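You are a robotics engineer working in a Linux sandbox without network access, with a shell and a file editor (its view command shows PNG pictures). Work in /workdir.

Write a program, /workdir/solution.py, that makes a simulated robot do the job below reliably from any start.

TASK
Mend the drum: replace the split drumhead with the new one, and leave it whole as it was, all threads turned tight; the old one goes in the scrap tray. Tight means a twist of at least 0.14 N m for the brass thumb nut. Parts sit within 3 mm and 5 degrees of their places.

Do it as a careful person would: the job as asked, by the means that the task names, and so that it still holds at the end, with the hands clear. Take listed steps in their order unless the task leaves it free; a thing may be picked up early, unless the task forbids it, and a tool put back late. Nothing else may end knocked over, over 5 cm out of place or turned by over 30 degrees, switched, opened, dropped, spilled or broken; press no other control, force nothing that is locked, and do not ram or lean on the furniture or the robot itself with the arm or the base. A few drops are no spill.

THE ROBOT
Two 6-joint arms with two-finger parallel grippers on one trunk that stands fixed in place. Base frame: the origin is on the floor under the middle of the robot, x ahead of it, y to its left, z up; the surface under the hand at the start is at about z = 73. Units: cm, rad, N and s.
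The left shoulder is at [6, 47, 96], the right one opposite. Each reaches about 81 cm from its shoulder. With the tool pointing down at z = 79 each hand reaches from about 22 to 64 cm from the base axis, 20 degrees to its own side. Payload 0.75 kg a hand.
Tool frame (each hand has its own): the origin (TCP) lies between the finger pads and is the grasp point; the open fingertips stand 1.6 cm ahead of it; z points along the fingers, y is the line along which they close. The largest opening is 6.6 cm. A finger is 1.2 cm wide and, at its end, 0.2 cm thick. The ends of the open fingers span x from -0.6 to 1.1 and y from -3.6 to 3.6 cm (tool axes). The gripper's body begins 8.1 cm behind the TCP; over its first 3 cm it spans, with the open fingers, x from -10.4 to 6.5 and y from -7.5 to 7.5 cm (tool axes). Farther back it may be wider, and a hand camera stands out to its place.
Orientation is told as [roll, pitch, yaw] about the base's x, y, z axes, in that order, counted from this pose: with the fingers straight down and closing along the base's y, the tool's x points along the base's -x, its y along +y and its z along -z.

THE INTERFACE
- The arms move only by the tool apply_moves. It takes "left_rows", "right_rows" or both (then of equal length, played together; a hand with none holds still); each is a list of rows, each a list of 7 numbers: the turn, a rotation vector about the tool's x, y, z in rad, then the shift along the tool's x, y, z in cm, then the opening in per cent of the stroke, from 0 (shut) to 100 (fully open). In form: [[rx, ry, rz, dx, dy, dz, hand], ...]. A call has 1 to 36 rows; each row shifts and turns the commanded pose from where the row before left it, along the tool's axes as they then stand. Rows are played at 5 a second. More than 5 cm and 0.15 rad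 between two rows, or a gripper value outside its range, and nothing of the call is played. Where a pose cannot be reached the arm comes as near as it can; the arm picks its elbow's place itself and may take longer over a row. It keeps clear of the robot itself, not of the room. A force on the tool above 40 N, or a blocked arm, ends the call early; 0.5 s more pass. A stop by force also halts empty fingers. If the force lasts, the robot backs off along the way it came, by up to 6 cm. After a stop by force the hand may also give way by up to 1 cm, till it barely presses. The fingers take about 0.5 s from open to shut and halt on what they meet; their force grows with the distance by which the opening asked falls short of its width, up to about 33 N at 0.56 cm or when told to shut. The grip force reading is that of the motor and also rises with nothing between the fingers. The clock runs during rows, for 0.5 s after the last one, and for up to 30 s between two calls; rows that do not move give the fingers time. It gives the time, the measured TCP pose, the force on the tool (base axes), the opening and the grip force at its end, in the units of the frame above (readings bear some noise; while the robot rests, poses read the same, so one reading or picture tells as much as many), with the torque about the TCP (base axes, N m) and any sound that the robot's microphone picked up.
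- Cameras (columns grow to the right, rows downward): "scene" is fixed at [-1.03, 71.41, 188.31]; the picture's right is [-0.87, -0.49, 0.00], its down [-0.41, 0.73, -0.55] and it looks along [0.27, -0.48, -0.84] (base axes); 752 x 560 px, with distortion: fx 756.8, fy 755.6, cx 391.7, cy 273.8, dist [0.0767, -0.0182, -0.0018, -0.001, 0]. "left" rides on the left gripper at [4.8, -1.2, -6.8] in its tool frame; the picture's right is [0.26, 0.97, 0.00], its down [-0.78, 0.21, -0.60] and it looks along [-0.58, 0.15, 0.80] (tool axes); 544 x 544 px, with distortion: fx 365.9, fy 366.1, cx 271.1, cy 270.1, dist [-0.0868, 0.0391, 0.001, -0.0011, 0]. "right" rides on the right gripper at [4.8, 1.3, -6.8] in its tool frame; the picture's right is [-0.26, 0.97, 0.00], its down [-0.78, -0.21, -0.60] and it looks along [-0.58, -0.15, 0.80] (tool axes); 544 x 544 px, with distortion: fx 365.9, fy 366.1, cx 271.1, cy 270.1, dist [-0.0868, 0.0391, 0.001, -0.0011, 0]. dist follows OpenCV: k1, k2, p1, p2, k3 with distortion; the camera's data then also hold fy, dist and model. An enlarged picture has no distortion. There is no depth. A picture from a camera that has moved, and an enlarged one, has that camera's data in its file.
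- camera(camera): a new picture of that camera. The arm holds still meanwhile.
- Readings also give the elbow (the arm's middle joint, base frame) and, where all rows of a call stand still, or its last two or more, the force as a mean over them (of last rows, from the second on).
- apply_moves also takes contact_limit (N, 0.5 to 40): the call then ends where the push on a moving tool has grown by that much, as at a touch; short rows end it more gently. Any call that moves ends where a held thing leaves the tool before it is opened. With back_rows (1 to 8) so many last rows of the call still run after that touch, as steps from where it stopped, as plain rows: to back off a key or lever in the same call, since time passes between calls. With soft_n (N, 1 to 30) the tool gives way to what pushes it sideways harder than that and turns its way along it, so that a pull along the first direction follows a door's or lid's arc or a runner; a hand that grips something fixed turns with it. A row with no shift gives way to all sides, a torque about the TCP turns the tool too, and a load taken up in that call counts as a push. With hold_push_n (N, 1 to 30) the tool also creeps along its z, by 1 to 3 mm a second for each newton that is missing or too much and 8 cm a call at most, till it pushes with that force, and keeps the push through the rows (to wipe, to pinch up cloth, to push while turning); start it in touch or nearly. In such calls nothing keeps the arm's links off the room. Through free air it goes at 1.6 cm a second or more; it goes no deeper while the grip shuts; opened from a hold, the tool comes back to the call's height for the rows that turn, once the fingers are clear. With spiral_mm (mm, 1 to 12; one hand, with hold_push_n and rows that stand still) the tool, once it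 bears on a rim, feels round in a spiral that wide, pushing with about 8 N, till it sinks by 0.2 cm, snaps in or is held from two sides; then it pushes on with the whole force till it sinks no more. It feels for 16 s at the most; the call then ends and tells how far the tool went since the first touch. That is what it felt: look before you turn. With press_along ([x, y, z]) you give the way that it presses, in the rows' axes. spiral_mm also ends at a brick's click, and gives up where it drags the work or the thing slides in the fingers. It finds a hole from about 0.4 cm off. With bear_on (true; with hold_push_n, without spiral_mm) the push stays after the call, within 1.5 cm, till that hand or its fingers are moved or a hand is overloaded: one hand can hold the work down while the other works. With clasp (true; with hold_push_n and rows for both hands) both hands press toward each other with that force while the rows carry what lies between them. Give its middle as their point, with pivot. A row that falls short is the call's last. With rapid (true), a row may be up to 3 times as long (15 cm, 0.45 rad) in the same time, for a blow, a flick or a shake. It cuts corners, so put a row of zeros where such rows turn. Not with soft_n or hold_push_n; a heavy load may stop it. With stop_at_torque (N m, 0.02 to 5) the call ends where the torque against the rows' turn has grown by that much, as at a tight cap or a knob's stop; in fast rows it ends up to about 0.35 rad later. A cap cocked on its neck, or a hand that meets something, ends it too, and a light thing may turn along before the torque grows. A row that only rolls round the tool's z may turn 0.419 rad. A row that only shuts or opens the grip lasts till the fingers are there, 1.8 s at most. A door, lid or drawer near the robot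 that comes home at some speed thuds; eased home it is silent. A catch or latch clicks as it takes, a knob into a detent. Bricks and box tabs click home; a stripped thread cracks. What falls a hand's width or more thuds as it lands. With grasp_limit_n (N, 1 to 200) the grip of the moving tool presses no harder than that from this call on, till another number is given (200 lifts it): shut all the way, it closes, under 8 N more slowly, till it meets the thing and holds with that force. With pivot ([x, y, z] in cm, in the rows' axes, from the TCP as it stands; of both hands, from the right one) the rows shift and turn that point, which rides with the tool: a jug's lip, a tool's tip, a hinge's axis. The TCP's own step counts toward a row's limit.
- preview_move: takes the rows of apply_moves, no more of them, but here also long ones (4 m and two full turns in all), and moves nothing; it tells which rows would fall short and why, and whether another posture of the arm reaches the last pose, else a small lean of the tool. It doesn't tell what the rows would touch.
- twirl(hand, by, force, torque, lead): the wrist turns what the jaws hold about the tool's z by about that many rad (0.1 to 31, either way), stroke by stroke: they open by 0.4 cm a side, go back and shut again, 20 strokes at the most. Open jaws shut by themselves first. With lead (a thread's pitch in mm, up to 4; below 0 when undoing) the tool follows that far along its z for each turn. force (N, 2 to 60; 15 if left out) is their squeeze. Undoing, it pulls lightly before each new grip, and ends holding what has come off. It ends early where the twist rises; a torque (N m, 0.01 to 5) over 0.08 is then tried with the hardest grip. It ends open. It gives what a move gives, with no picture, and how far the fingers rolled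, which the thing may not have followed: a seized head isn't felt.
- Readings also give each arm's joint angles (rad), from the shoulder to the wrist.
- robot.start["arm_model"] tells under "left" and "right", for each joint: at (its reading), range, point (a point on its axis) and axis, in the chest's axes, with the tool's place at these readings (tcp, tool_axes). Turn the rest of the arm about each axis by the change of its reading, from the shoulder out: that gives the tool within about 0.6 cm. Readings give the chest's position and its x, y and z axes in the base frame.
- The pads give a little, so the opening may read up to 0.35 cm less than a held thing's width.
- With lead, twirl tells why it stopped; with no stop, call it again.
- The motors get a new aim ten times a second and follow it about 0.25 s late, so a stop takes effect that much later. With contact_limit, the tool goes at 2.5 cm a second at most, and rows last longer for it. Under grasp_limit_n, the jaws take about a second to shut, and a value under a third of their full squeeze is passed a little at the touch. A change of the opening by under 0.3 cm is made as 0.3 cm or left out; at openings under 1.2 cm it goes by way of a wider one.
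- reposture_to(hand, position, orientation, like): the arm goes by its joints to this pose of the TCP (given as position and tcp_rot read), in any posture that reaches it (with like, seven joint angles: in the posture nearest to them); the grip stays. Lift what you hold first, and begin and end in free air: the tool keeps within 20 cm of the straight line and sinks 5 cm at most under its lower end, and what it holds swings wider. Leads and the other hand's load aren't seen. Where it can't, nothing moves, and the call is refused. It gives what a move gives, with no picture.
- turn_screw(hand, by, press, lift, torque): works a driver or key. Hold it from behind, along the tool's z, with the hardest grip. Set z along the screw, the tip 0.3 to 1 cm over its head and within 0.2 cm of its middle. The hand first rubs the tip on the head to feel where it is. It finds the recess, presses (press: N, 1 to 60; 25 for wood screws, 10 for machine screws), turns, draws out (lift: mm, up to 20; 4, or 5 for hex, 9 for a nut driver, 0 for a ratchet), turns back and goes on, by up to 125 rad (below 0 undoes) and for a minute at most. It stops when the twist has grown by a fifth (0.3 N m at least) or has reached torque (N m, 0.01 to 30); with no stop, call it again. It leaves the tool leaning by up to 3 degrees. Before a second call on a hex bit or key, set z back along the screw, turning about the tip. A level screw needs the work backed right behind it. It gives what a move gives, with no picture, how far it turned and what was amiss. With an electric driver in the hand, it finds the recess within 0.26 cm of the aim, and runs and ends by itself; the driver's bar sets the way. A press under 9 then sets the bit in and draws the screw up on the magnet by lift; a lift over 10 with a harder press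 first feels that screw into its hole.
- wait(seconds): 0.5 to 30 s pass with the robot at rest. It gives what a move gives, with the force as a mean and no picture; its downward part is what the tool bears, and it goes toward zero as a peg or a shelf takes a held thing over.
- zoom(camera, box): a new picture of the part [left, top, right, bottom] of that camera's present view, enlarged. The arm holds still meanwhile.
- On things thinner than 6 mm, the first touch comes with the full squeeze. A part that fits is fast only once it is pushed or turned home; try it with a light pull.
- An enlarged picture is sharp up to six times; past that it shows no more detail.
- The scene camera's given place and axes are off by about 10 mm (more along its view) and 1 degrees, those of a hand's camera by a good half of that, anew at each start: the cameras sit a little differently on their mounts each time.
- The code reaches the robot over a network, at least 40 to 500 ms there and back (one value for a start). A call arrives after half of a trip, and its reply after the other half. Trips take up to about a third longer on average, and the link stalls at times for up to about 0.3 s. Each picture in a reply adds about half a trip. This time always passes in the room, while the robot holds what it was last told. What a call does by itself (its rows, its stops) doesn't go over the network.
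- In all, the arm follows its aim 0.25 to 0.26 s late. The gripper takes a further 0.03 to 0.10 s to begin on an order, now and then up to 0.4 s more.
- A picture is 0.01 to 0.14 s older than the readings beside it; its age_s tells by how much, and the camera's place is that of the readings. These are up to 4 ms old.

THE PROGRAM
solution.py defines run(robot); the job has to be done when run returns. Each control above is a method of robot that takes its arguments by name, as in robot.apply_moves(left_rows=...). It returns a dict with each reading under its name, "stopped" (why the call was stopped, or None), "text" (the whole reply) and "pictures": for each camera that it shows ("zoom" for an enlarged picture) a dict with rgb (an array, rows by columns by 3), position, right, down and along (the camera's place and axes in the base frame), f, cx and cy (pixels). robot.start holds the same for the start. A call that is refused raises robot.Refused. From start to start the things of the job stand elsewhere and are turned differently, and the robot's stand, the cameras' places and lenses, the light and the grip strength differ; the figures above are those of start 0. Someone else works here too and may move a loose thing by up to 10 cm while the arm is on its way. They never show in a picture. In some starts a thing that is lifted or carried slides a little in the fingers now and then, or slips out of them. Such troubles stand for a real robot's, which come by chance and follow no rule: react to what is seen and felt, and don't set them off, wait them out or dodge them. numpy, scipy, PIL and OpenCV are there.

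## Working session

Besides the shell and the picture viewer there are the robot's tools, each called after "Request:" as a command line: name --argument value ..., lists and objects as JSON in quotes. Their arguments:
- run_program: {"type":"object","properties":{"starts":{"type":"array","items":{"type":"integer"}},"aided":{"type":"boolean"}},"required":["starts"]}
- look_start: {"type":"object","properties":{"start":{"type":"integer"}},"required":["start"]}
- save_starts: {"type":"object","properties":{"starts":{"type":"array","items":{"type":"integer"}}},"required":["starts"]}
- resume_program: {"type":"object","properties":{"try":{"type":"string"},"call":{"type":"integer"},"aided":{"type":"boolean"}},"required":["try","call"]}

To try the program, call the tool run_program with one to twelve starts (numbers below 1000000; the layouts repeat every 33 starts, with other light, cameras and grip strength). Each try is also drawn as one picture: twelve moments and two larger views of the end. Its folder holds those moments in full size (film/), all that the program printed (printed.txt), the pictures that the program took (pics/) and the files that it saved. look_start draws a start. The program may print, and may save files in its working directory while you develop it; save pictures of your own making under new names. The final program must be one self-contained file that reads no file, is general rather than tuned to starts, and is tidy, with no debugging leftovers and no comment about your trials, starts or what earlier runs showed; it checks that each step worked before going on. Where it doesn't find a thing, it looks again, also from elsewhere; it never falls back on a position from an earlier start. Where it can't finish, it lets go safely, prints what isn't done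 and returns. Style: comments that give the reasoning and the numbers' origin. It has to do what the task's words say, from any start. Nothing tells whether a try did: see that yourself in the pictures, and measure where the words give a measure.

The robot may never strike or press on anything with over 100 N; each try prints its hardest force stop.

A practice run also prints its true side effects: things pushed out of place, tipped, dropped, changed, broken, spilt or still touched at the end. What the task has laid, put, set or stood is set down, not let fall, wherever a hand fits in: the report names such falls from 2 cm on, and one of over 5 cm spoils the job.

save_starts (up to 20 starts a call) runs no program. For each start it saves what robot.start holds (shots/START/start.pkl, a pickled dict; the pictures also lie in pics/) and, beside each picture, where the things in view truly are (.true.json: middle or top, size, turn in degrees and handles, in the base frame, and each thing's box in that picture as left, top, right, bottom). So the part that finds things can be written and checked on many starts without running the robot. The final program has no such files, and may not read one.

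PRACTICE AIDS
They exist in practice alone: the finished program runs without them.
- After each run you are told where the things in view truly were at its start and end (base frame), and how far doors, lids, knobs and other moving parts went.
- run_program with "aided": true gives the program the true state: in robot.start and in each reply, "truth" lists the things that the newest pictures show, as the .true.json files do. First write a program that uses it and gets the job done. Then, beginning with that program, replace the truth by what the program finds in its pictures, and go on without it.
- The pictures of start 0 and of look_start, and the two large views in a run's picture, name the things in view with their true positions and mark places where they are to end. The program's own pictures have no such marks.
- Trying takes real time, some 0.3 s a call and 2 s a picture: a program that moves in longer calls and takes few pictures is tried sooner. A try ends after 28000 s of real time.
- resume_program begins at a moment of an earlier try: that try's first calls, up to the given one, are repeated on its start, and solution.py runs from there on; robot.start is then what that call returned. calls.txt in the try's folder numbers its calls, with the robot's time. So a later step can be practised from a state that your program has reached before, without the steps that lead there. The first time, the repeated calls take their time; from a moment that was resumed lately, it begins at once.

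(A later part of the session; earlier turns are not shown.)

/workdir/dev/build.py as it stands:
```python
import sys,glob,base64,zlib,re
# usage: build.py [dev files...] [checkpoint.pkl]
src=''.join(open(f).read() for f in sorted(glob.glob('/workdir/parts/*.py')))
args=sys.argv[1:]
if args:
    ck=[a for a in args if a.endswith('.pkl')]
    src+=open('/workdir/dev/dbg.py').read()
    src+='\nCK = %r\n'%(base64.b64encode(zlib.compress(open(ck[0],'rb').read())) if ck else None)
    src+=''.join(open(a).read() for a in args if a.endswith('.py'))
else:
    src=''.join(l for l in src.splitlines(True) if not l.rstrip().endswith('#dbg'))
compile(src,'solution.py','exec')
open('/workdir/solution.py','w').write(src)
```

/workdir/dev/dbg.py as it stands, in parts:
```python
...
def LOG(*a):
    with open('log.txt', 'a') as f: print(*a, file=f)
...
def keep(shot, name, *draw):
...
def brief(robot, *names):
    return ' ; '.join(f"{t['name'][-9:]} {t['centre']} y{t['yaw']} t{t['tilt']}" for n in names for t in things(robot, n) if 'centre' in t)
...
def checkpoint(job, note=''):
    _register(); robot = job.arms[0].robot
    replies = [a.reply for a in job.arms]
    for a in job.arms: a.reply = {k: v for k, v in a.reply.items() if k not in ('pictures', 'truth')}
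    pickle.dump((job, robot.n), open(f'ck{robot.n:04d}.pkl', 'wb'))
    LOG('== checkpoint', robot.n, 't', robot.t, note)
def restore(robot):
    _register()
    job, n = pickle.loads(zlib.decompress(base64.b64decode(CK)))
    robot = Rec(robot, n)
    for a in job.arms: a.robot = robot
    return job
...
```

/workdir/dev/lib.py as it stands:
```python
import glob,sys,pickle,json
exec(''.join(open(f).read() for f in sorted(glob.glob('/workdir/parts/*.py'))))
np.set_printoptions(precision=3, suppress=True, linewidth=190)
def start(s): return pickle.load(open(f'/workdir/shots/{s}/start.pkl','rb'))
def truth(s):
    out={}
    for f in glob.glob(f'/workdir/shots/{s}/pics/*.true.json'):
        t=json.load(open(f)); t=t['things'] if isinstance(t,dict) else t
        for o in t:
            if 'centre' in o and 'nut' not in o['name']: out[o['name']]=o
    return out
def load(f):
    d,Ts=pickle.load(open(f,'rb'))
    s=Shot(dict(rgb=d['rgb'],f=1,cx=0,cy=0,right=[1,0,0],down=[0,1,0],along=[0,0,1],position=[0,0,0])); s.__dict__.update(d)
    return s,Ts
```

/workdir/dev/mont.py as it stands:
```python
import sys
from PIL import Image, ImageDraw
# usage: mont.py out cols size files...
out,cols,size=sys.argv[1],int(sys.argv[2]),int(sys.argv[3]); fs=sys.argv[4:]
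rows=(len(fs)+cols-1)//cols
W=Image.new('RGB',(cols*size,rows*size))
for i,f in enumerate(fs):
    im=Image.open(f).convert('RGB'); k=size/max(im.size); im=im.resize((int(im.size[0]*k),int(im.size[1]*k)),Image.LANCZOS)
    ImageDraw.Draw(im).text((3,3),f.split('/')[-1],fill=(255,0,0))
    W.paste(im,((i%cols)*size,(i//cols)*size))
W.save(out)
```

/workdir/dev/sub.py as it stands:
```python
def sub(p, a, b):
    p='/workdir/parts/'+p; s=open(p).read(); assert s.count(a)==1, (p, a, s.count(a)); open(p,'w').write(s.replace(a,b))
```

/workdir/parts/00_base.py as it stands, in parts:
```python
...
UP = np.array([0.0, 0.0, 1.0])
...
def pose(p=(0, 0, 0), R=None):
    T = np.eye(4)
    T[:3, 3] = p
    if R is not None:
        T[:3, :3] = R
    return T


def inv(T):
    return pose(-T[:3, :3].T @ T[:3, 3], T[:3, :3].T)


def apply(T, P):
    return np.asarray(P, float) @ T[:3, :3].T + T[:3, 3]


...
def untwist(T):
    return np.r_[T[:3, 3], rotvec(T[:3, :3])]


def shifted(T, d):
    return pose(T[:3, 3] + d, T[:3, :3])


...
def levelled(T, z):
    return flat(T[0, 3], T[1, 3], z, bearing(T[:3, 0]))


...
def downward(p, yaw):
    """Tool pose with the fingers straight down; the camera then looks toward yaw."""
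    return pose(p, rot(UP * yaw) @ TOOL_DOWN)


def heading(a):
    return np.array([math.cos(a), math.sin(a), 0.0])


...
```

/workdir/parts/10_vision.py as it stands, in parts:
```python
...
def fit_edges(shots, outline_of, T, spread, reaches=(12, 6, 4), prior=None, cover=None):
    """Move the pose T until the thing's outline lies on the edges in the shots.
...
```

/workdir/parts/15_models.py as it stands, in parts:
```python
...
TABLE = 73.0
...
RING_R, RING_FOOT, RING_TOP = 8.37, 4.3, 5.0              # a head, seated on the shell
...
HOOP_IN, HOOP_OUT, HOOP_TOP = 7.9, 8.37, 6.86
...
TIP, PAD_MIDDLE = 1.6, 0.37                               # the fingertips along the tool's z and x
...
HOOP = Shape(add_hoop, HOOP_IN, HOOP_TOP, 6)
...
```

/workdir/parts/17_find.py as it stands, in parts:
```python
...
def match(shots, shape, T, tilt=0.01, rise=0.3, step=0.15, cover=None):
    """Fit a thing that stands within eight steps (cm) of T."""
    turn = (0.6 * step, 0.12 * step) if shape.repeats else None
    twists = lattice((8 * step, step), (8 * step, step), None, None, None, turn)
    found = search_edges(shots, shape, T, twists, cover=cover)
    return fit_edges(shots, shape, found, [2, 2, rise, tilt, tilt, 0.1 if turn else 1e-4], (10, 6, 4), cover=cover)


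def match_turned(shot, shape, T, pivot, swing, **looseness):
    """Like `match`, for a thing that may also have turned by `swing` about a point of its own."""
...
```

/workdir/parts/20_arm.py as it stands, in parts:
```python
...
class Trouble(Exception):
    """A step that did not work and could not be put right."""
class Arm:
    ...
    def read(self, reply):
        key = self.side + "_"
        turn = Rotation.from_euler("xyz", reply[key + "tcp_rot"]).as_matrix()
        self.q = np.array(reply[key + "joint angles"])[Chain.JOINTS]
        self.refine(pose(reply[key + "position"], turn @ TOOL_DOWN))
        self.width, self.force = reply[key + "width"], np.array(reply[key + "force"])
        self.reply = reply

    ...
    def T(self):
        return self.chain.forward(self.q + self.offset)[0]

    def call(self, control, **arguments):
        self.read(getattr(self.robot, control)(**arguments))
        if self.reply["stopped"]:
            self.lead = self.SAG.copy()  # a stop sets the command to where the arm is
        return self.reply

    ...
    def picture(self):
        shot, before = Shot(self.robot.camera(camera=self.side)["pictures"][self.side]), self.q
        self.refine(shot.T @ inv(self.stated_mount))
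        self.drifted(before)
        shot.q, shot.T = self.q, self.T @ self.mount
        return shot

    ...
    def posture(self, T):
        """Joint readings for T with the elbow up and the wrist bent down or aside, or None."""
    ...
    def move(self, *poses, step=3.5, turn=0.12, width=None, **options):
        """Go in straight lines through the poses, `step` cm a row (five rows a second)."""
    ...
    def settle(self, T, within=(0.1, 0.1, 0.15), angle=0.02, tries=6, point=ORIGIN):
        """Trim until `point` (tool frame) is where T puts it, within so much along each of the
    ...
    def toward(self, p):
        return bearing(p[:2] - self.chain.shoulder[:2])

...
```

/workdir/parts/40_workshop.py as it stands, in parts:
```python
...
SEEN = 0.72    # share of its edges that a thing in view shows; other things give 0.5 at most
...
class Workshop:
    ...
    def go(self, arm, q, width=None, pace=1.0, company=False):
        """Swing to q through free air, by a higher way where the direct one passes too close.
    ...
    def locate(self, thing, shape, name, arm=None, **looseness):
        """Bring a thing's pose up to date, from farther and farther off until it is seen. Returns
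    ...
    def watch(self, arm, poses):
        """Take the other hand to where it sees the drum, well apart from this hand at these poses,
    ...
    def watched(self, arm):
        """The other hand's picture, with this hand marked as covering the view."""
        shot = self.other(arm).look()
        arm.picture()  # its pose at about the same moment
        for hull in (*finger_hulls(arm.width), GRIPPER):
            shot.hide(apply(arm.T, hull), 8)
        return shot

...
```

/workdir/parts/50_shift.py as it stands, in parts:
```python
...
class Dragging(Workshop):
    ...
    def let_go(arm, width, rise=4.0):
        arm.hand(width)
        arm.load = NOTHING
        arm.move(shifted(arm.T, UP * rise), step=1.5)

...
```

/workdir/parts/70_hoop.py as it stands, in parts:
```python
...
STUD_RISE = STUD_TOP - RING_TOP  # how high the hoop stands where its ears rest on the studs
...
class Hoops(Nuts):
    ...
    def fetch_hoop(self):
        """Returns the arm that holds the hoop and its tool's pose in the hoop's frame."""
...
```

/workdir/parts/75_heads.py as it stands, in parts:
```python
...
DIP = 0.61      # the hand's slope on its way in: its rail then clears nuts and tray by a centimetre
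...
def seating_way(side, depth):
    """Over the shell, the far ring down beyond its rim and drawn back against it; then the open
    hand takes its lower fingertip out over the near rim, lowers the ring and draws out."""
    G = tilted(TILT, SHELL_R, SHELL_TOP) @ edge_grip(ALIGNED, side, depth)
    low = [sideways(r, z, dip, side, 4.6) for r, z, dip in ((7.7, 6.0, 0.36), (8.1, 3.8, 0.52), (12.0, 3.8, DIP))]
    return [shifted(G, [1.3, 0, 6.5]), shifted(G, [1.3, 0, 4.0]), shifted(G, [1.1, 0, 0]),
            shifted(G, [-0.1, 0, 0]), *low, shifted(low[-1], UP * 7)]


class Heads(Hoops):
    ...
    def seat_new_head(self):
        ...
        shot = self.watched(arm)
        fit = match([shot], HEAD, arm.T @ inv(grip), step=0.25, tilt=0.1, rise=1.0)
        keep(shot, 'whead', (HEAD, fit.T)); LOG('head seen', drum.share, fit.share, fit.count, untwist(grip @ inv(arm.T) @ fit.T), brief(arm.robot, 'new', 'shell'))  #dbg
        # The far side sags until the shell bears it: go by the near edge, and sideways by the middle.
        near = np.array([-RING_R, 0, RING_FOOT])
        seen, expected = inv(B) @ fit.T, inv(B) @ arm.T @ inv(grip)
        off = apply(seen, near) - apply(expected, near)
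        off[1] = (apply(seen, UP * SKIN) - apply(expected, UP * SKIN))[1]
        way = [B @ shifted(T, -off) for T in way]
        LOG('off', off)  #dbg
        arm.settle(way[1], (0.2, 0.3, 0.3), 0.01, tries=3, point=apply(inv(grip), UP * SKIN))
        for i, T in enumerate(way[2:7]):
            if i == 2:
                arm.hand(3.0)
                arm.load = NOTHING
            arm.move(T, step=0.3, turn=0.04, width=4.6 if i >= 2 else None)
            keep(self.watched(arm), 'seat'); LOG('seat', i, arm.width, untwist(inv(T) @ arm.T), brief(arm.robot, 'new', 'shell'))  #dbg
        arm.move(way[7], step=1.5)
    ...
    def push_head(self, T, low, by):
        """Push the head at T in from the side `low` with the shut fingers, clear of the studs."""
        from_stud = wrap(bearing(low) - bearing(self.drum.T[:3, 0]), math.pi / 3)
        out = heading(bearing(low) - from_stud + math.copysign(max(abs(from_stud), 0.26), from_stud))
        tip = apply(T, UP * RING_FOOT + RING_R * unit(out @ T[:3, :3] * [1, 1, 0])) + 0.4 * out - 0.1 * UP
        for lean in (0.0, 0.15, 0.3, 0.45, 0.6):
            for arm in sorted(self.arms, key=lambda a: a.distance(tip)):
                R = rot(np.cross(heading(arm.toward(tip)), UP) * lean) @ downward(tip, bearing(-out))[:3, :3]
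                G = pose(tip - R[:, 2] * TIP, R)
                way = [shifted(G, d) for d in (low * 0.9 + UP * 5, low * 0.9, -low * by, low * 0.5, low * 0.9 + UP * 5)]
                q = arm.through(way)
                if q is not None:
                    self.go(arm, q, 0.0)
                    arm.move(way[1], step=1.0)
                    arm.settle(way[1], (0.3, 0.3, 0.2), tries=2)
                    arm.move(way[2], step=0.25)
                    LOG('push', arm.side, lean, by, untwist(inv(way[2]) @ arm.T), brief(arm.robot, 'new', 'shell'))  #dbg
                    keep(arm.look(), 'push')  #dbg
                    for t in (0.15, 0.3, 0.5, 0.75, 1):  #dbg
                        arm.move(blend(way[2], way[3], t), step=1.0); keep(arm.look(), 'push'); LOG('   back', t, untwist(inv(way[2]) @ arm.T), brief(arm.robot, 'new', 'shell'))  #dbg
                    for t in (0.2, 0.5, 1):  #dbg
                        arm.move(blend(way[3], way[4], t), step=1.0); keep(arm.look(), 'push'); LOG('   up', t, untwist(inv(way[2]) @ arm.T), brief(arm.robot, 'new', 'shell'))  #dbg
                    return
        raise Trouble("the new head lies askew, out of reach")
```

```bash
cd /workdir && python3 dev/mont.py /tmp/m.png 2 600 /tmp/leaf.png runs/004_start0/pics/003_zoom.png
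```

```text
(no output)
```

View /tmp/m.png

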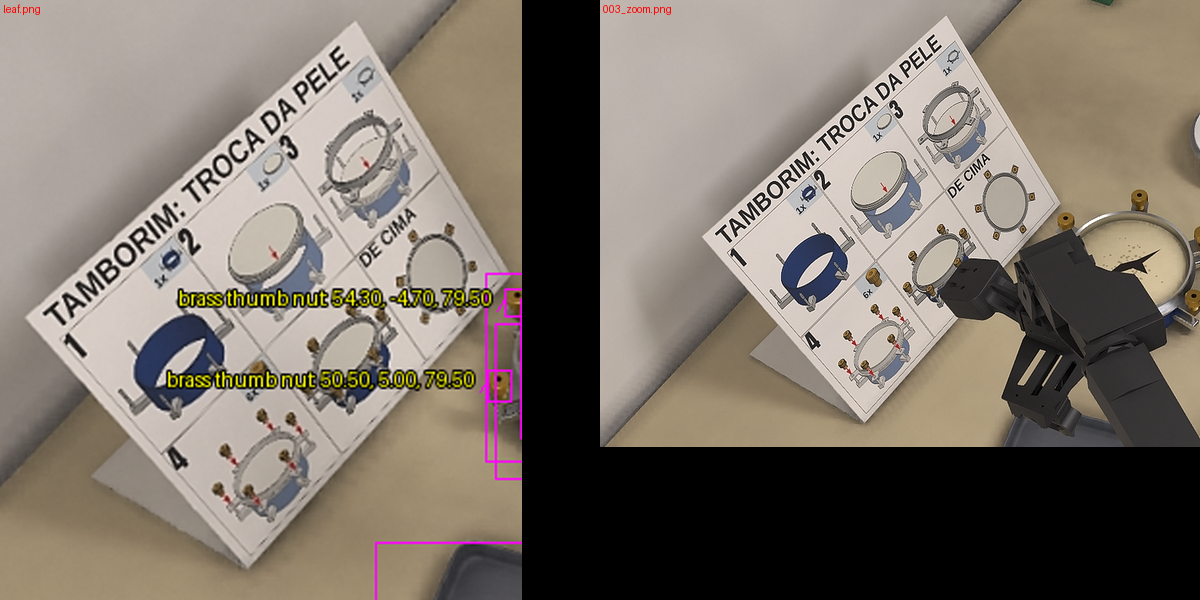

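```bash
cd /workdir && cat > /tmp/ed.py <<'E'
exec(open('/workdir/dev/sub.py').read())
sub('75_heads.py','''    hand takes its lower fingertip out over the near rim, lowers the ring and draws out."""''','''    hand draws its lower fingertip out over the near rim, and the ring slides down off it."""''')
sub('75_heads.py','''((7.7, 6.0, 0.36), (8.1, 3.8, 0.52), (12.0, 3.8, DIP))]''','''((7.4, 6.15, 0.36), (8.6, 6.0, 0.5), (11.5, 6.0, 0.55))]''')
sub('75_heads.py','''        way = [B @ shifted(T, -off) for T in way]
''','''        way = [B @ shifted(T, -off if i < 4 else off * [0, -1, 0]) for i, T in enumerate(way)]
''')
s=open('/workdir/parts/75_heads.py').read()
a=s.index("                    arm.move(way[2], step=0.25)\n"); b=s.index("                    return\n        raise Trouble(\"the new head lies askew")
s=s[:a]+'''                    arm.move(way[2], step=0.25, touching=True)
                    LOG('push', arm.side, lean, by, untwist(inv(way[2]) @ arm.T), brief(arm.robot, 'new', 'shell'))  #dbg
                    arm.move(shifted(arm.T, low + 2 * UP), step=0.5)
                    arm.move(way[3], step=1.5)
'''+s[b:]
s=s.replace("-low * by, low * 0.5, low * 0.9 + UP * 5)]","-low * by, low * 0.9 + UP * 5)]")
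open('/workdir/parts/75_heads.py','w').write(s)
open('/workdir/parts/70_hoop.py','a').write('''
    def see_hoop(self, arm, grip, drum):
        """The free hand's view of the held hoop over the drum: the tool's pose in the hoop's frame
        and the drum's pose, each None where it is not to be seen."""
        shot = self.watched(arm)
        hoop = match_turned(shot, HOOP, arm.T @ inv(grip), grip[:3, 3], 0.25, tilt=0.03, rise=0.4)
        fit = fit_edges([shot], self.drum_shape, drum, [1, 1, 0.02, 0.002, 0.002, 0.1], (6, 4), cover=(HOOP, hoop.T))
        keep(shot, 'hoop', (HOOP, hoop.T)); LOG('see hoop', round(hoop.share, 2), round(fit.share, 2), untwist(inv(fit.T) @ hoop.T), untwist(inv(drum) @ fit.T), brief(arm.robot, 'hoop', 'shell'))  #dbg
        return (inv(hoop.T) @ arm.T if hoop.share > SEEN else None,
                levelled(fit.T, drum[2, 3]) if fit.share > 0.6 else None)

    def lower_hoop(self, arm, grip, drum):
        """Lower the ears onto the studs; returns how high the hoop then stands over its seat.
        The holes clear the studs by under 2 mm, and the arm errs most along its reach, so the hoop
        is swept to and fro that way while it sinks."""
        G = drum @ grip
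        reach, middle = heading(arm.toward(G[:3, 3])), apply(inv(grip), UP * RING_TOP)
        arm.move(shifted(G, UP * (STUD_RISE + 0.4)), step=0.3)
        arm.settle(shifted(G, UP * (STUD_RISE + 0.3)), (0.12, 0.12, 0.25), 0.005, tries=4, point=middle)
        sweeps = (((-0.3, 1.35), (0.3, 1.05), (-0.3, 0.8), (0.3, 0.6), (0, 0.5)),
                  ((-0.15, 0.3), (0.15, 0.1), (-0.15, -0.1), (0.1, -0.25), (0, -0.3)))
        for sweep in sweeps:
            arm.move(*[shifted(G, reach * a + UP * z) for a, z in sweep], step=0.15, touching=True)
            height = arm.T[2, 3] - G[2, 3]
            LOG('lowered', untwist(inv(drum) @ arm.T @ inv(grip)), brief(arm.robot, 'hoop', 'shell'))  #dbg
            if height > STUD_RISE - 0.25:
                break
        return height

    def fit_hoop(self):
        self.locate(self.drum, self.drum_shape, "drum")
        arm, grip = self.fetch_hoop()
        drum = None
        for _ in range(8):
            if drum is None:
                self.watch(arm, [shifted(self.drum.T @ grip, UP * z) for z in (0, 7)])
                drum = self.drum_in(self.watched(arm))
                self.go(arm, arm.posture(shifted(drum @ grip, UP * 6)), pace=0.7, company=True)
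            arm.move(shifted(drum @ grip, UP * (STUD_RISE + 1.2)), step=0.6)
            seen, drum = self.see_hoop(arm, grip, drum)
            if seen is None or drum is None:
                raise Trouble("hoop unseen")
            grip = seen
            if self.lower_hoop(arm, grip, drum) < 0.3:
                self.let_go(arm, 3.0)
                self.hoop_on, self.drum.T = True, levelled(drum, TABLE)
                return
            arm.move(shifted(arm.T, UP * 1.5), step=0.4)
        raise Trouble("the hoop does not go over the studs")

    def drum_in(self, shot):
        """The drum's pose as this picture tells it."""
        fit = match([shot], self.drum_shape, self.drum.T)
        LOG('drum in', round(fit.share, 2), untwist(inv(self.drum.T) @ fit.T))  #dbg
        return levelled(fit.T, fit.T[2, 3])
''')
E
python3 /tmp/ed.py && cat > dev/e19.py <<'E'
class Job(Heads): pass
def run(robot):
    job = restore(robot); robot = job.arms[0].robot
    job.seat_new_head(); checkpoint(job, 'head seated')
    job.fit_hoop(); checkpoint(job, 'hoop on')
    job.locate(job.drum, job.drum_shape, 'drum')
E
python3 dev/build.py dev/e19.py runs/026_start11/ck0453.pkl; cat dev/sub.py; grep -n checkpoint runs/026_start11/log.txt
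```

```text
def sub(p, a, b):
    p='/workdir/parts/'+p; s=open(p).read(); assert s.count(a)==1, (p, a, s.count(a)); open(p,'w').write(s.replace(a,b))
25:== checkpoint 453 t 921.9 old head in tray
46:== checkpoint 474 t 970.7 head over drum
54:== checkpoint 495 t 993.6 new head on
```

Request:
resume_program --try "026_start11" --call 453 --aided true

```text
start 11: the program crashed; ended at 1164 s after 132 calls; force stops 0; side effects: drum hoop is still touched; picture: runs/030_start11/film.png
truly, at the start (base frame, cm): blue drum shell middle [47.5, -3.8, 76.2], turned -132.0 degrees; drum hoop middle [47.5, -3.8, 79.0], turned -132.0 degrees; new drumhead middle [47.0, -32.1, 77.5], turned -92.0 degrees; brass thumb nut middle [45.4, -14.0, 79.5], turned -132.0 degrees; brass thumb nut middle [55.3, -10.8, 79.5], turned -132.0 degrees; brass thumb nut middle [57.4, -0.6, 79.5], turned -132.0 degrees; brass thumb nut middle [49.6, 6.3, 79.5], turned -132.0 degrees; brass thumb nut middle [39.8, 3.1, 79.5], turned -132.0 degrees; brass thumb nut middle [37.6, -7.1, 79.5], turned -132.0 degrees; split drumhead middle [47.5, -3.8, 78.0], turned -132.0 degrees; drum scrap top [55.7, 29.8, 73.4], turned -92.0 degrees
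truly, at the end (base frame, cm): blue drum shell middle [44.7, -0.9, 76.2], turned 15.0 degrees; drum hoop middle [44.6, -0.9, 80.1], turned 15.0 degrees; new drumhead middle [44.7, -0.8, 78.0], turned -54.0 degrees; brass thumb nut middle [43.6, -18.9, 74.2], turned -42.0 degrees; brass thumb nut middle [43.1, 14.6, 74.2], turned 7.0 degrees; brass thumb nut middle [35.6, -14.7, 74.2], turned 74.0 degrees; brass thumb nut middle [33.0, 4.1, 74.2], turned -41.0 degrees; brass thumb nut middle [32.6, -10.0, 74.2], turned -96.0 degrees; split drumhead middle [56.5, 28.2, 74.1], turned 44.0 degrees; drum scrap top [55.7, 29.8, 73.4], turned -92.0 degrees; round wooden rest middle [47.0, -32.1, 75.5], turned -92.0 degrees; drum leaflet middle [79.4, -10.2, 86.3], turned -100.0 degrees; scrap tray middle [55.7, 29.8, 74.4], turned -92.0 degrees
Traceback (most recent call last):
  File "solution.py", line 1884, in run
    job.fit_hoop(); checkpoint(job, 'hoop on')
    ~~~~~~~~~~~~^^
  File "solution.py", line 1584, in fit_hoop
    raise Trouble("the hoop does not go over the studs")
<run_path>.Trouble: the hoop does not go over the studs
```

```bash
cd /workdir && cut -c1-260 runs/030_start11/log.txt
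```

```text
go left [ 24.  42. 108.] rise 0 1 2.0
go right [ 40.498 -32.263  97.272] rise 0 1 2.0
[1] locate new head 1.0 180 [-0.072  0.299 -0.029 -0.001  0.004  0.   ]
go right [38.654 -4.365 97.572] rise 0 1 2.0
[2] locate drum 0.91 186 [ 0.015 -0.559 -0.262 -0.007  0.008  0.01 ]
plan left 1 -inf -inf
plan left -1 -inf -inf
plan right 1 1.624153052840644 0.09643704560629651
plan right -1 1.7004650637105554 0.10904375056073057
new head right -1 0.9099985833375928 1.5168364153425176
go right [ 39.757 -41.212  84.073] rise 0 1 2.0
[3] close 0.96 150 [ 0.212  0.441  0.047  0.012 -0.006  0.   ]
   settled 0 [-0.036 -0.529  0.446  0.017  0.002 -0.14 ]
   settled 1 [-0.401 -0.572  0.079 -0.009 -0.15  -0.065]
edge 2.61 [ 0.126 -0.044  0.079  0.005  0.002  0.001]  drumhead [47.0, -32.1, 77.5] y-92.0 t0 ;  drumhead [56.5, 28.2, 74.1] y44.0 t0 ; rum shell [44.4, -0.4, 76.2] y15.0 t0
[4] [5] raised 1.33 [ 0.161 -0.197  0.256  0.003 -0.001 -0.008]  drumhead [47.0, -32.1, 78.6] y-92.0 t12 ;  drumhead [56.5, 28.2, 74.1] y44.0 t0 ; rum shell [44.4, -0.4, 76.2] y15.0 t0
[6] lifted 1.21  drumhead [46.5, -32.5, 82.5] y-91.0 t20 ;  drumhead [56.5, 28.2, 74.1] y44.0 t0 ; rum shell [44.4, -0.4, 76.2] y15.0 t0 ; oden rest [47.0, -32.1, 75.5] y-92.0 t0
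watch 31 0.25 19.02254952608807
go left [33.745  7.08  99.022] rise 0 1 2.0
go right [44.067 -7.475 87.808] rise 3 3 1.1
== checkpoint 474 t 970.1 head over drum
[7] head seen 0.9222222222222223 0.632 125 [-1.367  0.941 -0.407 -0.019  0.053  0.   ]  drumhead [44.7, -0.1, 82.6] y-56.0 t20 ; rum shell [44.4, -0.4, 76.2] y15.0 t0
off [-1.089  1.058  0.265]
   settled 1 [-0.757 -0.142  0.461 -0.14  -0.45   0.004]
[8] seat 0 1.25 [ 0.115 -0.706  0.326  0.011 -0.005 -0.003]  drumhead [45.6, 1.4, 79.5] y-55.0 t15 ; rum shell [44.6, -0.3, 76.2] y16.0 t0
[9] seat 1 1.33 [-0.383 -0.16   0.413  0.005 -0.01  -0.009]  drumhead [45.1, 0.3, 79.3] y-56.0 t11 ; rum shell [44.7, -0.4, 76.2] y17.0 t0
[10] seat 2 4.6 [-0.151  0.125  0.113 -0.005 -0.002  0.003]  drumhead [44.7, -0.9, 78.9] y-53.0 t7 ; rum shell [44.7, -0.9, 76.2] y16.0 t0
[11] seat 3 4.64 [ 0.243  0.487 -0.202 -0.009  0.011  0.01 ]  drumhead [44.7, -0.9, 78.0] y-53.0 t0 ; rum shell [44.7, -0.9, 76.2] y16.0 t0
[12] seat 4 4.64 [-0.055 -0.093  0.06   0.006 -0.005  0.002]  drumhead [44.7, -0.9, 78.0] y-53.0 t0 ; rum shell [44.7, -0.9, 76.2] y16.0 t0
== checkpoint 494 t 992.4 head laid
go left [ 24.  42. 108.] rise 0 1 2.0
go right [38.799 -3.846 97.772] rise 0 1 2.0
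[13] locate new head 0.97 180 [-0.332  0.423 -0.104  0.005 -0.005  0.   ]
centre 0.007463291477465179 [45.054 -0.775 78.596]  drumhead [44.7, -0.9, 78.0] y-53.0 t0 ; rum shell [44.7, -0.9, 76.2] y16.0 t0
== checkpoint 498 t 1006.3 head seated
go right [38.799 -3.846 97.772] rise 0 1 2.0
[14] locate drum 0.88 276 [-0.309  0.434 -0.079  0.005 -0.004  0.014]
go right [ 41.417 -54.776  93.932] rise 0 1 2.0
[15] locate hoop 0.97 259 [ 0.202  0.119 -0.06   0.    -0.002  0.025]
go right [ 38.799 -59.223  79.55 ] rise 0 1 2.0
[16] close 0.97 117 [ 0.072 -0.033 -0.024  0.    -0.     0.003]
   settled 0 [ 0.268  0.315  0.238  0.013  0.275 -0.045]
wall right 0.2 [-0.089 -0.042  0.001 -0.002 -0.007  0.014]
watch 31 0.4 19.55335340468069
go left [32.155  8.821 96.897] rise 0 1 2.0
drum in 0.9 [-0.109  0.041  0.032  0.003  0.002 -0.003]
go right [42.539 -8.647 86.561] rise 3 4 2.0
[17] see hoop 0.93 0.8 [ 0.028  0.391  2.449  0.024 -0.007  0.021] [ 0.046 -0.038 -0.004  0.     0.     0.003] drum hoop [44.7, -1.1, 81.3] y17.0 t1 ; rum shell [44.7, -0.9, 76.2] y16.0 t0
   settled 3 [-0.967  0.382 -0.827  0.621 -0.564 -0.347]
lowered [-0.066  0.075  0.747  0.002  0.003  0.009] drum hoop [44.7, -0.9, 79.6] y17.0 t0 ; rum shell [44.8, -0.8, 76.2] y17.0 t0
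lowered [-0.117 -0.137  0.682 -0.007  0.004  0.005] drum hoop [44.8, -0.8, 79.5] y16.0 t1 ; rum shell [44.7, -0.9, 76.2] y16.0 t0
[18] see hoop 0.96 0.87 [0.026 0.002 2.509 0.003 0.002 0.001] [-0.047 -0.002 -0.003  0.     0.    -0.001] drum hoop [44.7, -0.8, 81.4] y16.0 t0 ; rum shell [44.7, -0.9, 76.2] y16.0 t0
   settled 2 [ 0.57   0.88  -0.8   -0.303 -0.37  -0.539]
lowered [-0.037 -0.068  0.624  0.001 -0.002  0.002] drum hoop [44.8, -0.7, 79.5] y16.0 t0 ; rum shell [44.8, -0.8, 76.2] y16.0 t0
lowered [-0.12  -0.179  0.603 -0.005  0.006  0.003] drum hoop [44.9, -0.7, 79.5] y16.0 t1 ; rum shell [44.8, -0.8, 76.2] y16.0 t0
[19] see hoop 0.93 0.81 [ 0.226  0.028  2.681 -0.003 -0.004  0.003] [-0.055 -0.103 -0.004  0.     0.    -0.   ] drum hoop [44.6, -0.8, 81.6] y16.0 t1 ; rum shell [44.8, -0.8, 76.2] y16.0 t0
   settled 4 [-0.846  0.387 -0.548 -0.064 -0.877  0.139]
lowered [-0.186  0.093  0.911 -0.     0.006  0.002] drum hoop [44.9, -0.9, 79.8] y16.0 t0 ; rum shell [44.9, -0.8, 76.2] y16.0 t0
lowered [-0.096 -0.078  0.647 -0.007  0.004  0.002] drum hoop [44.9, -0.7, 79.6] y16.0 t1 ; rum shell [44.8, -0.8, 76.2] y16.0 t0
[20] see hoop 0.93 0.82 [-0.028 -0.04   2.58  -0.004  0.002  0.001] [-0.053 -0.002 -0.004  0.     0.    -0.004] drum hoop [44.9, -0.8, 81.5] y16.0 t1 ; rum shell [44.8, -0.8, 76.2] y16.0 t0
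   settled 1 [-0.266  0.168  0.12   0.102 -0.554  0.098]
lowered [-0.112 -0.026  0.563  0.003  0.003  0.004] drum hoop [44.9, -0.7, 79.5] y16.0 t0 ; rum shell [44.9, -0.8, 76.2] y16.0 t0
lowered [-0.181 -0.187  0.632 -0.009  0.004  0.003] drum hoop [45.0, -0.6, 79.5] y16.0 t1 ; rum shell [44.9, -0.7, 76.2] y16.0 t0
[21] see hoop 0.95 0.82 [-0.163  0.182  2.697 -0.     0.008 -0.004] [-0.043 -0.111 -0.005  0.     0.    -0.002] drum hoop [45.0, -0.9, 81.6] y16.0 t1 ; rum shell [44.9, -0.7, 76.2] y16.0 t0
   settled 4 [ 0.959 -0.243 -0.593 -0.288  0.843 -0.354]
lowered [ 0.152 -0.035  0.849 -0.004 -0.002  0.008] drum hoop [44.8, -0.6, 79.7] y16.0 t1 ; rum shell [44.9, -0.7, 76.2] y16.0 t0
lowered [ 0.041 -0.126  0.545 -0.006  0.003  0.004] drum hoop [44.9, -0.6, 79.5] y16.0 t1 ; rum shell [44.9, -0.7, 76.2] y16.0 t0
[22] see hoop 0.95 0.79 [0.04  0.102 2.544 0.002 0.01  0.004] [ 0.044 -0.05  -0.003  0.     0.    -0.002] drum hoop [44.8, -0.7, 81.5] y16.0 t1 ; rum shell [44.9, -0.7, 76.2] y16.0 t0
   settled 2 [-0.356  0.74  -0.682  0.038  0.481  0.166]
lowered [-0.089 -0.003  0.582 -0.002 -0.006 -0.   ] drum hoop [45.0, -0.6, 79.6] y16.0 t1 ; rum shell [44.9, -0.7, 76.2] y16.0 t0
lowered [-0.131 -0.04   0.601 -0.008  0.    -0.   ] drum hoop [45.0, -0.6, 79.6] y16.0 t1 ; rum shell [44.9, -0.7, 76.2] y16.0 t0
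[23] see hoop 0.93 0.8 [-0.181  0.008  2.55   0.001 -0.002 -0.004] [ 0.022  0.089 -0.003  0.     0.001 -0.004] drum hoop [45.1, -0.8, 81.5] y15.0 t0 ; rum shell [44.9, -0.7, 76.2] y16.0 t0
   settled 1 [-0.338 -0.01   0.16   0.614  0.724  0.023]
lowered [-0.015 -0.069  0.556 -0.003 -0.002  0.001] drum hoop [44.9, -0.6, 79.5] y15.0 t1 ; rum shell [44.8, -0.7, 76.2] y15.0 t0
lowered [-0.145 -0.254  0.585 -0.009  0.004  0.001] drum hoop [45.0, -0.5, 79.6] y16.0 t1 ; rum shell [44.9, -0.6, 76.2] y16.0 t0
[24] see hoop 0.95 0.8 [-0.057 -0.145  2.778 -0.008  0.006  0.003] [-0.002 -0.099 -0.005  0.     0.    -0.001] drum hoop [44.9, -0.6, 81.7] y16.0 t1 ; rum shell [44.9, -0.7, 76.2] y16.0 t0
   settled 1 [-0.385 -0.259  0.41   0.3   -0.163  0.204]
lowered [-0.059  0.021  0.682 -0.003 -0.001 -0.005] drum hoop [44.9, -0.6, 79.8] y15.0 t3 ; rum shell [44.9, -0.7, 76.2] y15.0 t0
lowered [-0.06  -0.045  0.59  -0.009  0.005  0.001] drum hoop [44.9, -0.6, 79.6] y15.0 t1 ; rum shell [44.9, -0.7, 76.2] y15.0 t0
```

```bash
cd /workdir && cat > /tmp/ed.py <<'E'
exec(open('/workdir/dev/sub.py').read())
s=open('/workdir/parts/70_hoop.py').read()
a=s.index("        sweeps = (((-0.3, 1.35)"); b=s.index("    def fit_hoop")
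s=s[:a]+'''        sweep = [reach * a + UP * z for a, z in ((-0.3, 1.35), (0.3, 1.05), (-0.3, 0.8), (0.3, 0.6), (0, 0.5))]
        circles = [[heading(a) * r + UP * z for a in np.arange(1, 9) * math.pi / 4] + [UP * z]
                   for r, z in ((0.25, 0.1), (0.35, -0.1), (0.45, -0.1))]
        for way in (sweep, *circles):
            arm.move(*[shifted(G, d) for d in way], step=0.15, touching=True)
            height = arm.T[2, 3] - G[2, 3]
            LOG('lowered', untwist(inv(drum) @ arm.T @ inv(grip)), arm.force, brief(arm.robot, 'hoop', 'shell', 'new'))  #dbg
            if not 0.25 < height < STUD_RISE - 0.25:
                break
        return height

'''+s[b:]
open('/workdir/parts/70_hoop.py','w').write(s)
E
python3 /tmp/ed.py && cat > dev/e19.py <<'E'
class Job(Heads): pass
def run(robot):
    job = restore(robot); robot = job.arms[0].robot
    job.fit_hoop(); checkpoint(job, 'hoop on')
    job.locate(job.drum, job.drum_shape, 'drum')
E
python3 dev/build.py dev/e19.py runs/030_start11/ck0498.pkl
```

```text
(no output)
```

Request:
resume_program --try "030_start11" --call 498 --aided true

```text
start 11: the program ran to its end; ended at 1071 s after 29 calls; force stops 0; side effects: none; picture: runs/031_start11/film.png
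truly, at the start (base frame, cm): blue drum shell middle [47.5, -3.8, 76.2], turned -132.0 degrees; drum hoop middle [47.5, -3.8, 79.0], turned -132.0 degrees; new drumhead middle [47.0, -32.1, 77.5], turned -92.0 degrees; brass thumb nut middle [45.4, -14.0, 79.5], turned -132.0 degrees; brass thumb nut middle [55.3, -10.8, 79.5], turned -132.0 degrees; brass thumb nut middle [57.4, -0.6, 79.5], turned -132.0 degrees; brass thumb nut middle [49.6, 6.3, 79.5], turned -132.0 degrees; brass thumb nut middle [39.8, 3.1, 79.5], turned -132.0 degrees; brass thumb nut middle [37.6, -7.1, 79.5], turned -132.0 degrees; split drumhead middle [47.5, -3.8, 78.0], turned -132.0 degrees; drum scrap top [55.7, 29.8, 73.4], turned -92.0 degrees
truly, at the end (base frame, cm): blue drum shell middle [44.8, -0.7, 76.2], turned 16.0 degrees; drum hoop middle [44.8, -0.7, 79.3], turned 16.0 degrees; new drumhead middle [44.8, -0.7, 78.0], turned -54.0 degrees; brass thumb nut middle [43.6, -18.9, 74.2], turned -42.0 degrees; brass thumb nut middle [43.1, 14.6, 74.2], turned 7.0 degrees; brass thumb nut middle [32.9, 10.2, 74.2], turned 85.0 degrees; brass thumb nut middle [35.6, -14.7, 74.2], turned 74.0 degrees; brass thumb nut middle [33.0, 4.1, 74.2], turned -41.0 degrees; brass thumb nut middle [32.6, -10.0, 74.2], turned -96.0 degrees; split drumhead middle [56.5, 28.2, 74.1], turned 44.0 degrees; drum scrap top [55.7, 29.8, 73.4], turned -92.0 degrees; round wooden rest middle [47.0, -32.1, 75.5], turned -92.0 degrees; drum leaflet middle [79.4, -10.2, 86.3], turned -100.0 degrees
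```

```bash
cd /workdir && cut -c1-260 runs/031_start11/log.txt | tail -n +9 | sed 's/ drum hoop//; s/rum shell//; s/ drumhead//'
```

```text
watch 31 0.4 19.47410024317768
go left [32.163  8.796 96.897] rise 0 1 2.0
drum in 0.92 [-0.078 -0.018 -0.01   0.001  0.001 -0.005]
go right [42.657 -8.354 86.479] rise 3 4 2.0
[4] see hoop 0.95 0.82 [-0.176  0.04   2.343  0.014  0.002  0.029] [ 0.036  0.009 -0.002  0.     0.001  0.001] [44.9, -0.9, 81.2] y18.0 t1 ;  [44.7, -0.9, 76.2] y16.0 t0
   settled 2 [ 0.117  0.089 -0.193 -0.82   0.201 -0.544]
lowered [-0.008 -0.021  0.421 -0.004  0.003  0.007] [12.8 12.7 -2.9] [44.7, -0.8, 79.3] y16.0 t1 ;  [44.7, -0.9, 76.2] y16.0 t0 ;  [44.7, -0.8, 78.0] y-53.0 t0
lowered [ 0.045 -0.052  0.37  -0.005  0.003  0.005] [ 2.5  3.5 -2.1] [44.6, -0.8, 79.3] y16.0 t1 ;  [44.7, -0.8, 76.2] y16.0 t0 ;  [44.7, -0.8, 78.0] y-53.0 t0
lowered [-0.072 -0.336  0.421 -0.017  0.003  0.   ] [10.7 11.3  1.3] [44.8, -0.6, 79.3] y16.0 t1 ;  [44.8, -0.7, 76.2] y16.0 t0 ;  [44.8, -0.6, 78.0] y-54.0 t0
lowered [-0.132 -0.185  0.361 -0.01   0.006  0.004] [10.6 11.1  2.1] [44.8, -0.7, 79.3] y16.0 t1 ;  [44.8, -0.7, 76.2] y16.0 t0 ;  [44.8, -0.7, 78.0] y-53.0 t0
== checkpoint 524 t 1064.6 hoop on
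go left [ 24.  42. 108.] rise 0 1 2.0
go right [39.008 -4.32  98.932] rise 0 1 2.0
[5] locate drum 0.9 270 [-0.097 -0.246  0.289 -0.012  0.006  0.002]
```

```bash
cd /workdir && for r in 021 022 023 024 025; do echo == $r; grep -o 'drum hoop \[[^]]*\] y[-0-9.]* t[0-9]*' runs/${r}_start11/log.txt | awk '{print $5,$7}' | tr '\n' ' ' | cut -c1-700; echo; done; ls runs/031_start11; python3 dev/mont.py /tmp/m.png 2 600 runs/031_start11/k005_drum.jpg runs/031_start11/k004_hoop.jpg
```

```text
== 021
79.0] t0 79.1] t1 79.2] t1 80.2] t1 81.3] t1 81.8] t1 81.8] t1 82.6] t0 81.1] t1 80.5] t1 80.3] t0 80.3] t0 80.3] t0 80.3] t0 

== 022

== 023
83.3] t2 73.9] t0 80.7] t1 80.6] t0 79.7] t1 80.2] t1 80.5] t0 79.9] t0 80.3] t1 80.7] t0 80.2] t0 80.7] t1 80.6] t0 79.8] t0 80.4] t1 80.2] t1 80.3] t1 80.6] t0 80.7] t1 80.7] t1 80.6] t1 80.7] t1 79.7] t1 80.3] t1 80.6] t0 79.8] t0 80.2] t0 80.9] t1 80.2] t0 80.7] t1 80.5] t1 79.6] t1 

== 024
83.4] t2 73.9] t0 80.6] t1 80.6] t0 80.1] t0 80.4] t0 80.7] t1 80.0] t1 80.1] t0 80.4] t0 80.3] t0 80.2] t1 80.6] t0 80.4] t1 80.5] t0 80.8] t1 80.3] t0 80.0] t0 80.7] t1 80.3] t1 80.1] t1 80.6] t0 80.3] t0 80.1] t0 80.8] t1 80.3] t0 80.1] t0 80.7] t1 80.3] t0 80.3] t0 80.6] t1 80.3] t0 

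== 025
81.1] t1 80.5] t1 79.2] t0 80.8] t0 80.5] t1 79.3] t2 81.0] t0 80.2] t1 79.1] t0 80.9] t0 80.6] t1 79.8] t3 81.3] t0 80.2] t0 79.9] t1 81.3] t0 80.5] t1 79.2] t2 80.6] t1 80.4] t0 80.3] t0 80.7] t1 80.6] t1 80.4] t5 80.1] t2 80.4] t0 80.0] t2 80.5] t1 80.4] t1 79.8] t1 80.5] t2 80.7] t0 79.7] t1 81.0] t0 80.2] t0 79.9] t2 80.5] t2 80.5] t1 79.8] t1 81.2] t1 80.5] t1 79.8] t1 80.3] t1 80.5] t1 80.1] t3 80.8] t1 80.4] t1 79.7] t1 

calls.txt
ck0524.pkl
film
film.png
k001_drum.jpg
k001_drum.pkl
k002_hoop.jpg
k002_hoop.pkl
k003_close.jpg
k003_close.pkl
k004_hoop.jpg
k004_hoop.pkl
k005_drum.jpg
k005_drum.pkl
log.txt
pics
printed.txt
solution.py
trim.txt
```

View /workdir/runs/031_start11/film.png

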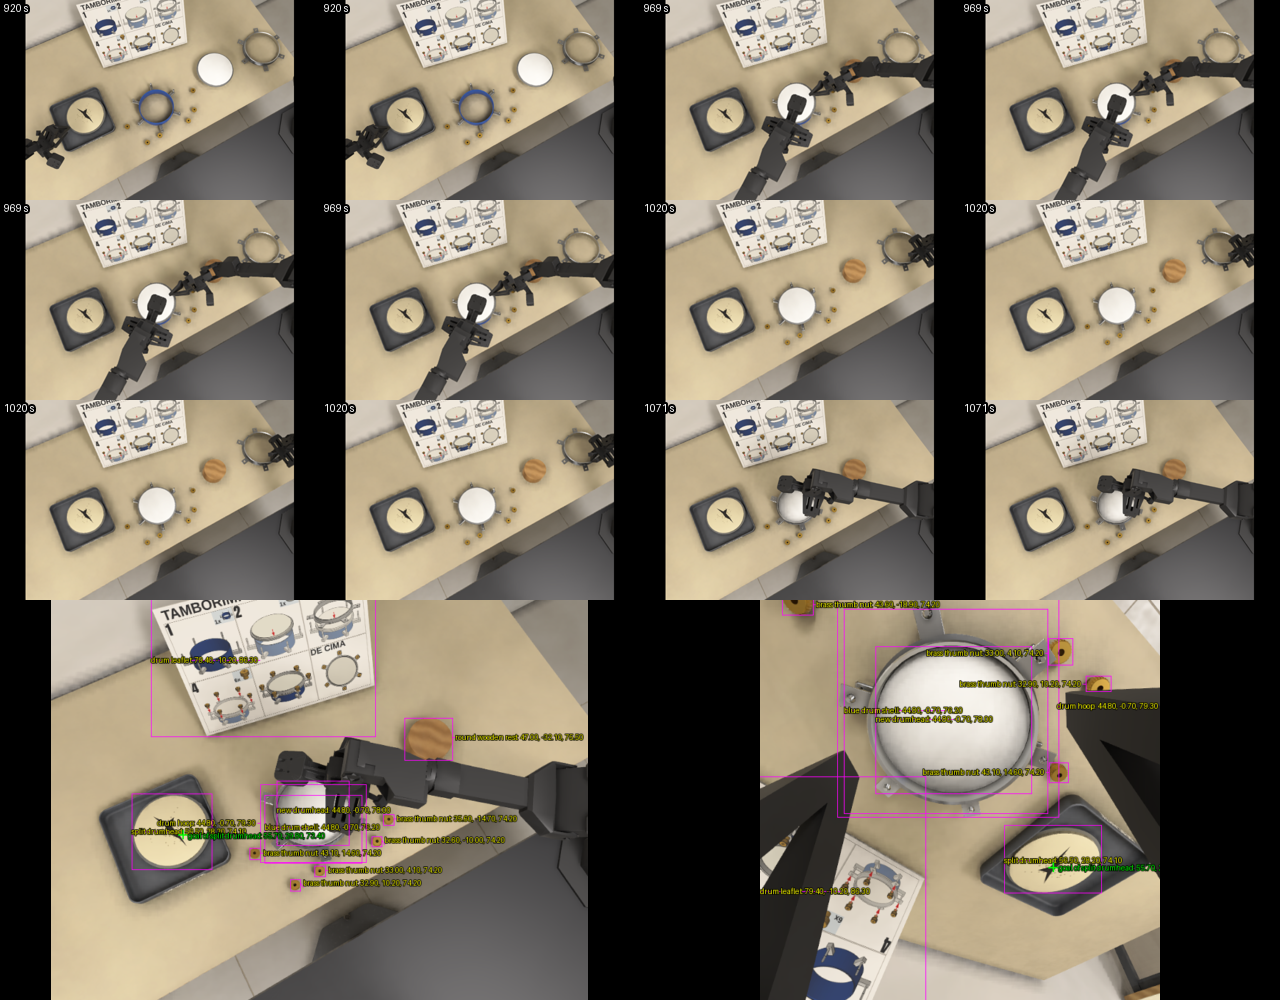

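```bash
cd /workdir && ls runs/030_start11/pics | head -30 | tr '\n' ' '; python3 - <<'E'
exec(open('/workdir/dev/lib.py').read())
a=load('runs/030_start11/k003_close.pkl')[0].rgb; b=load('runs/031_start11/k005_drum.pkl')[0].rgb
f=lambda x:cv2.resize(x[:,:,::-1],(800,800),interpolation=cv2.INTER_CUBIC)
cv2.imwrite('/tmp/m.png',np.hstack([f(a[60:460,60:460]),f(b[20:340,110:430])]))
E
```

```text
513_right.json 513_right.png 515_right.json 515_right.png 518_right.json 518_right.png 522_right.json 522_right.png 524_right.json 524_right.png 526_right.json 526_right.png 528_left.json 528_left.png 532_left.json 532_left.png 533_right.json 533_right.png 536_left.json 536_left.png 537_right.json 537_right.png 539_left.json 539_left.png 540_right.json 540_right.png 543_left.json 543_left.png 544_right.json 544_right.png 
```

View /tmp/m.png

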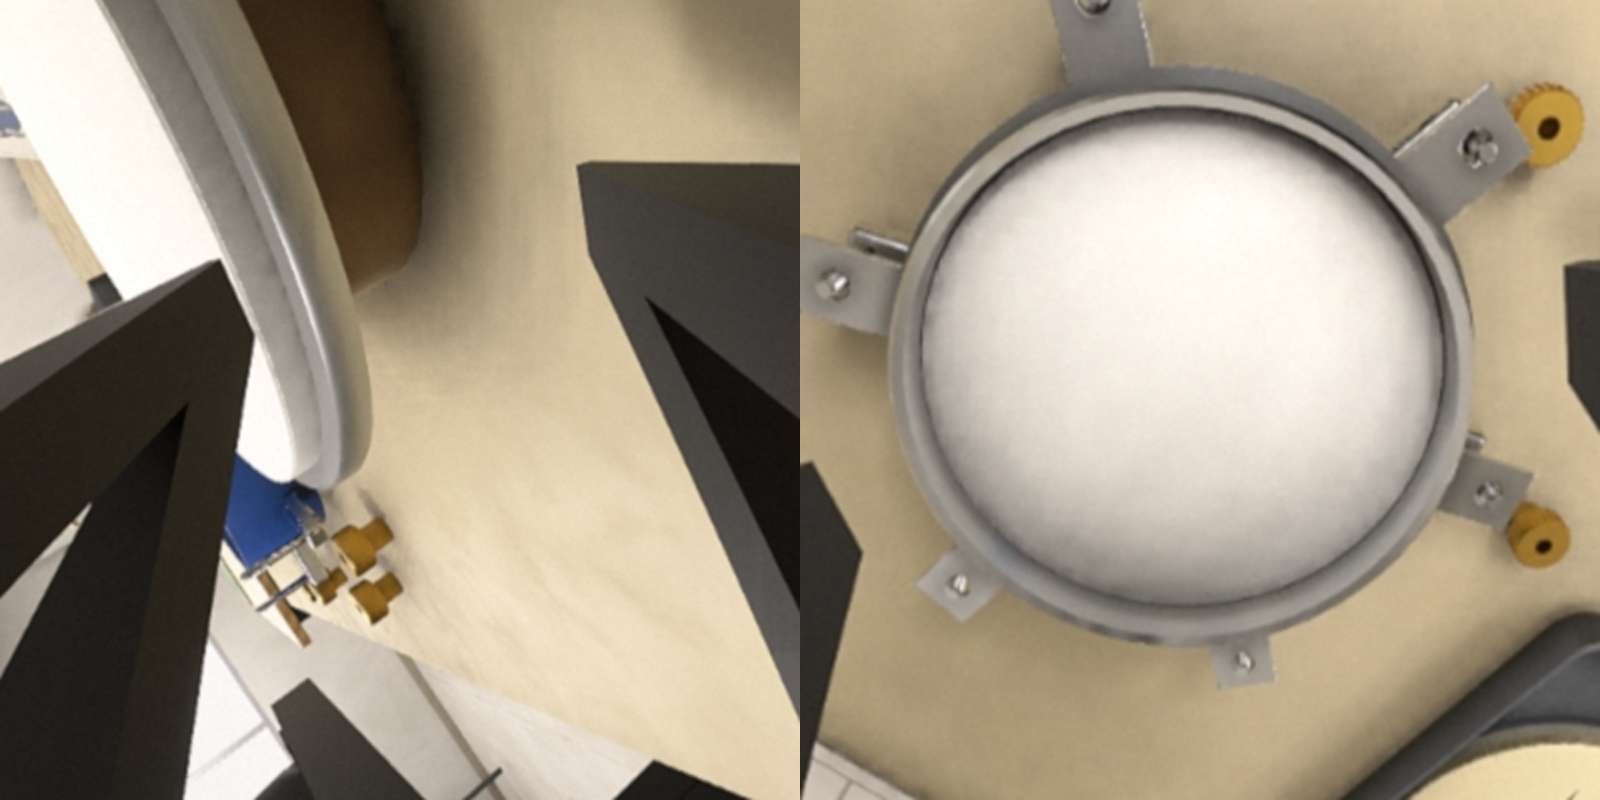

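```bash
cd /workdir && cat > dev/e20.py <<'E'
class Job(Heads): pass
def run(robot):
    job = restore(robot); robot = job.arms[0].robot
    job.locate(job.drum, job.drum_shape, 'drum')
    for arm, a in ((job.arms[1], -2.0), (job.arms[0], 1.6), (job.arms[1], -1.0), (job.arms[0], 2.8)):
        G = downward(job.drum.at + heading(a) * 8.13 + UP * (HOOP_TOP + 0.3 + TIP), a + (math.pi if arm.sign * 1 else 0)) @ pose([-PAD_MIDDLE, 0, 0])
        job.go(arm, arm.posture(shifted(G, UP * 3)), 0.0)
        arm.move(shifted(G, UP * .5), step=.6); arm.settle(shifted(G, UP * .4), (.15, .3, .3))
        for f in (4, 10, 20):
            arm.call('apply_moves', **{arm.side + '_rows': [[0] * 6 + [0]] * 8}, hold_push_n=f)
            arm.picture(); LOG('press', arm.side, a, f, (arm.T[:3, 3] - G[:3, 3]), arm.force, brief(robot, 'hoop', 'shell', 'new'))
        arm.lead = arm.SAG.copy()
        arm.move(shifted(arm.T, UP * 5), step=1)
        arm.picture(); LOG('after', brief(robot, 'hoop', 'shell', 'new'))
E
python3 dev/build.py dev/e20.py runs/031_start11/ck0524.pkl
```

```text
(no output)
```

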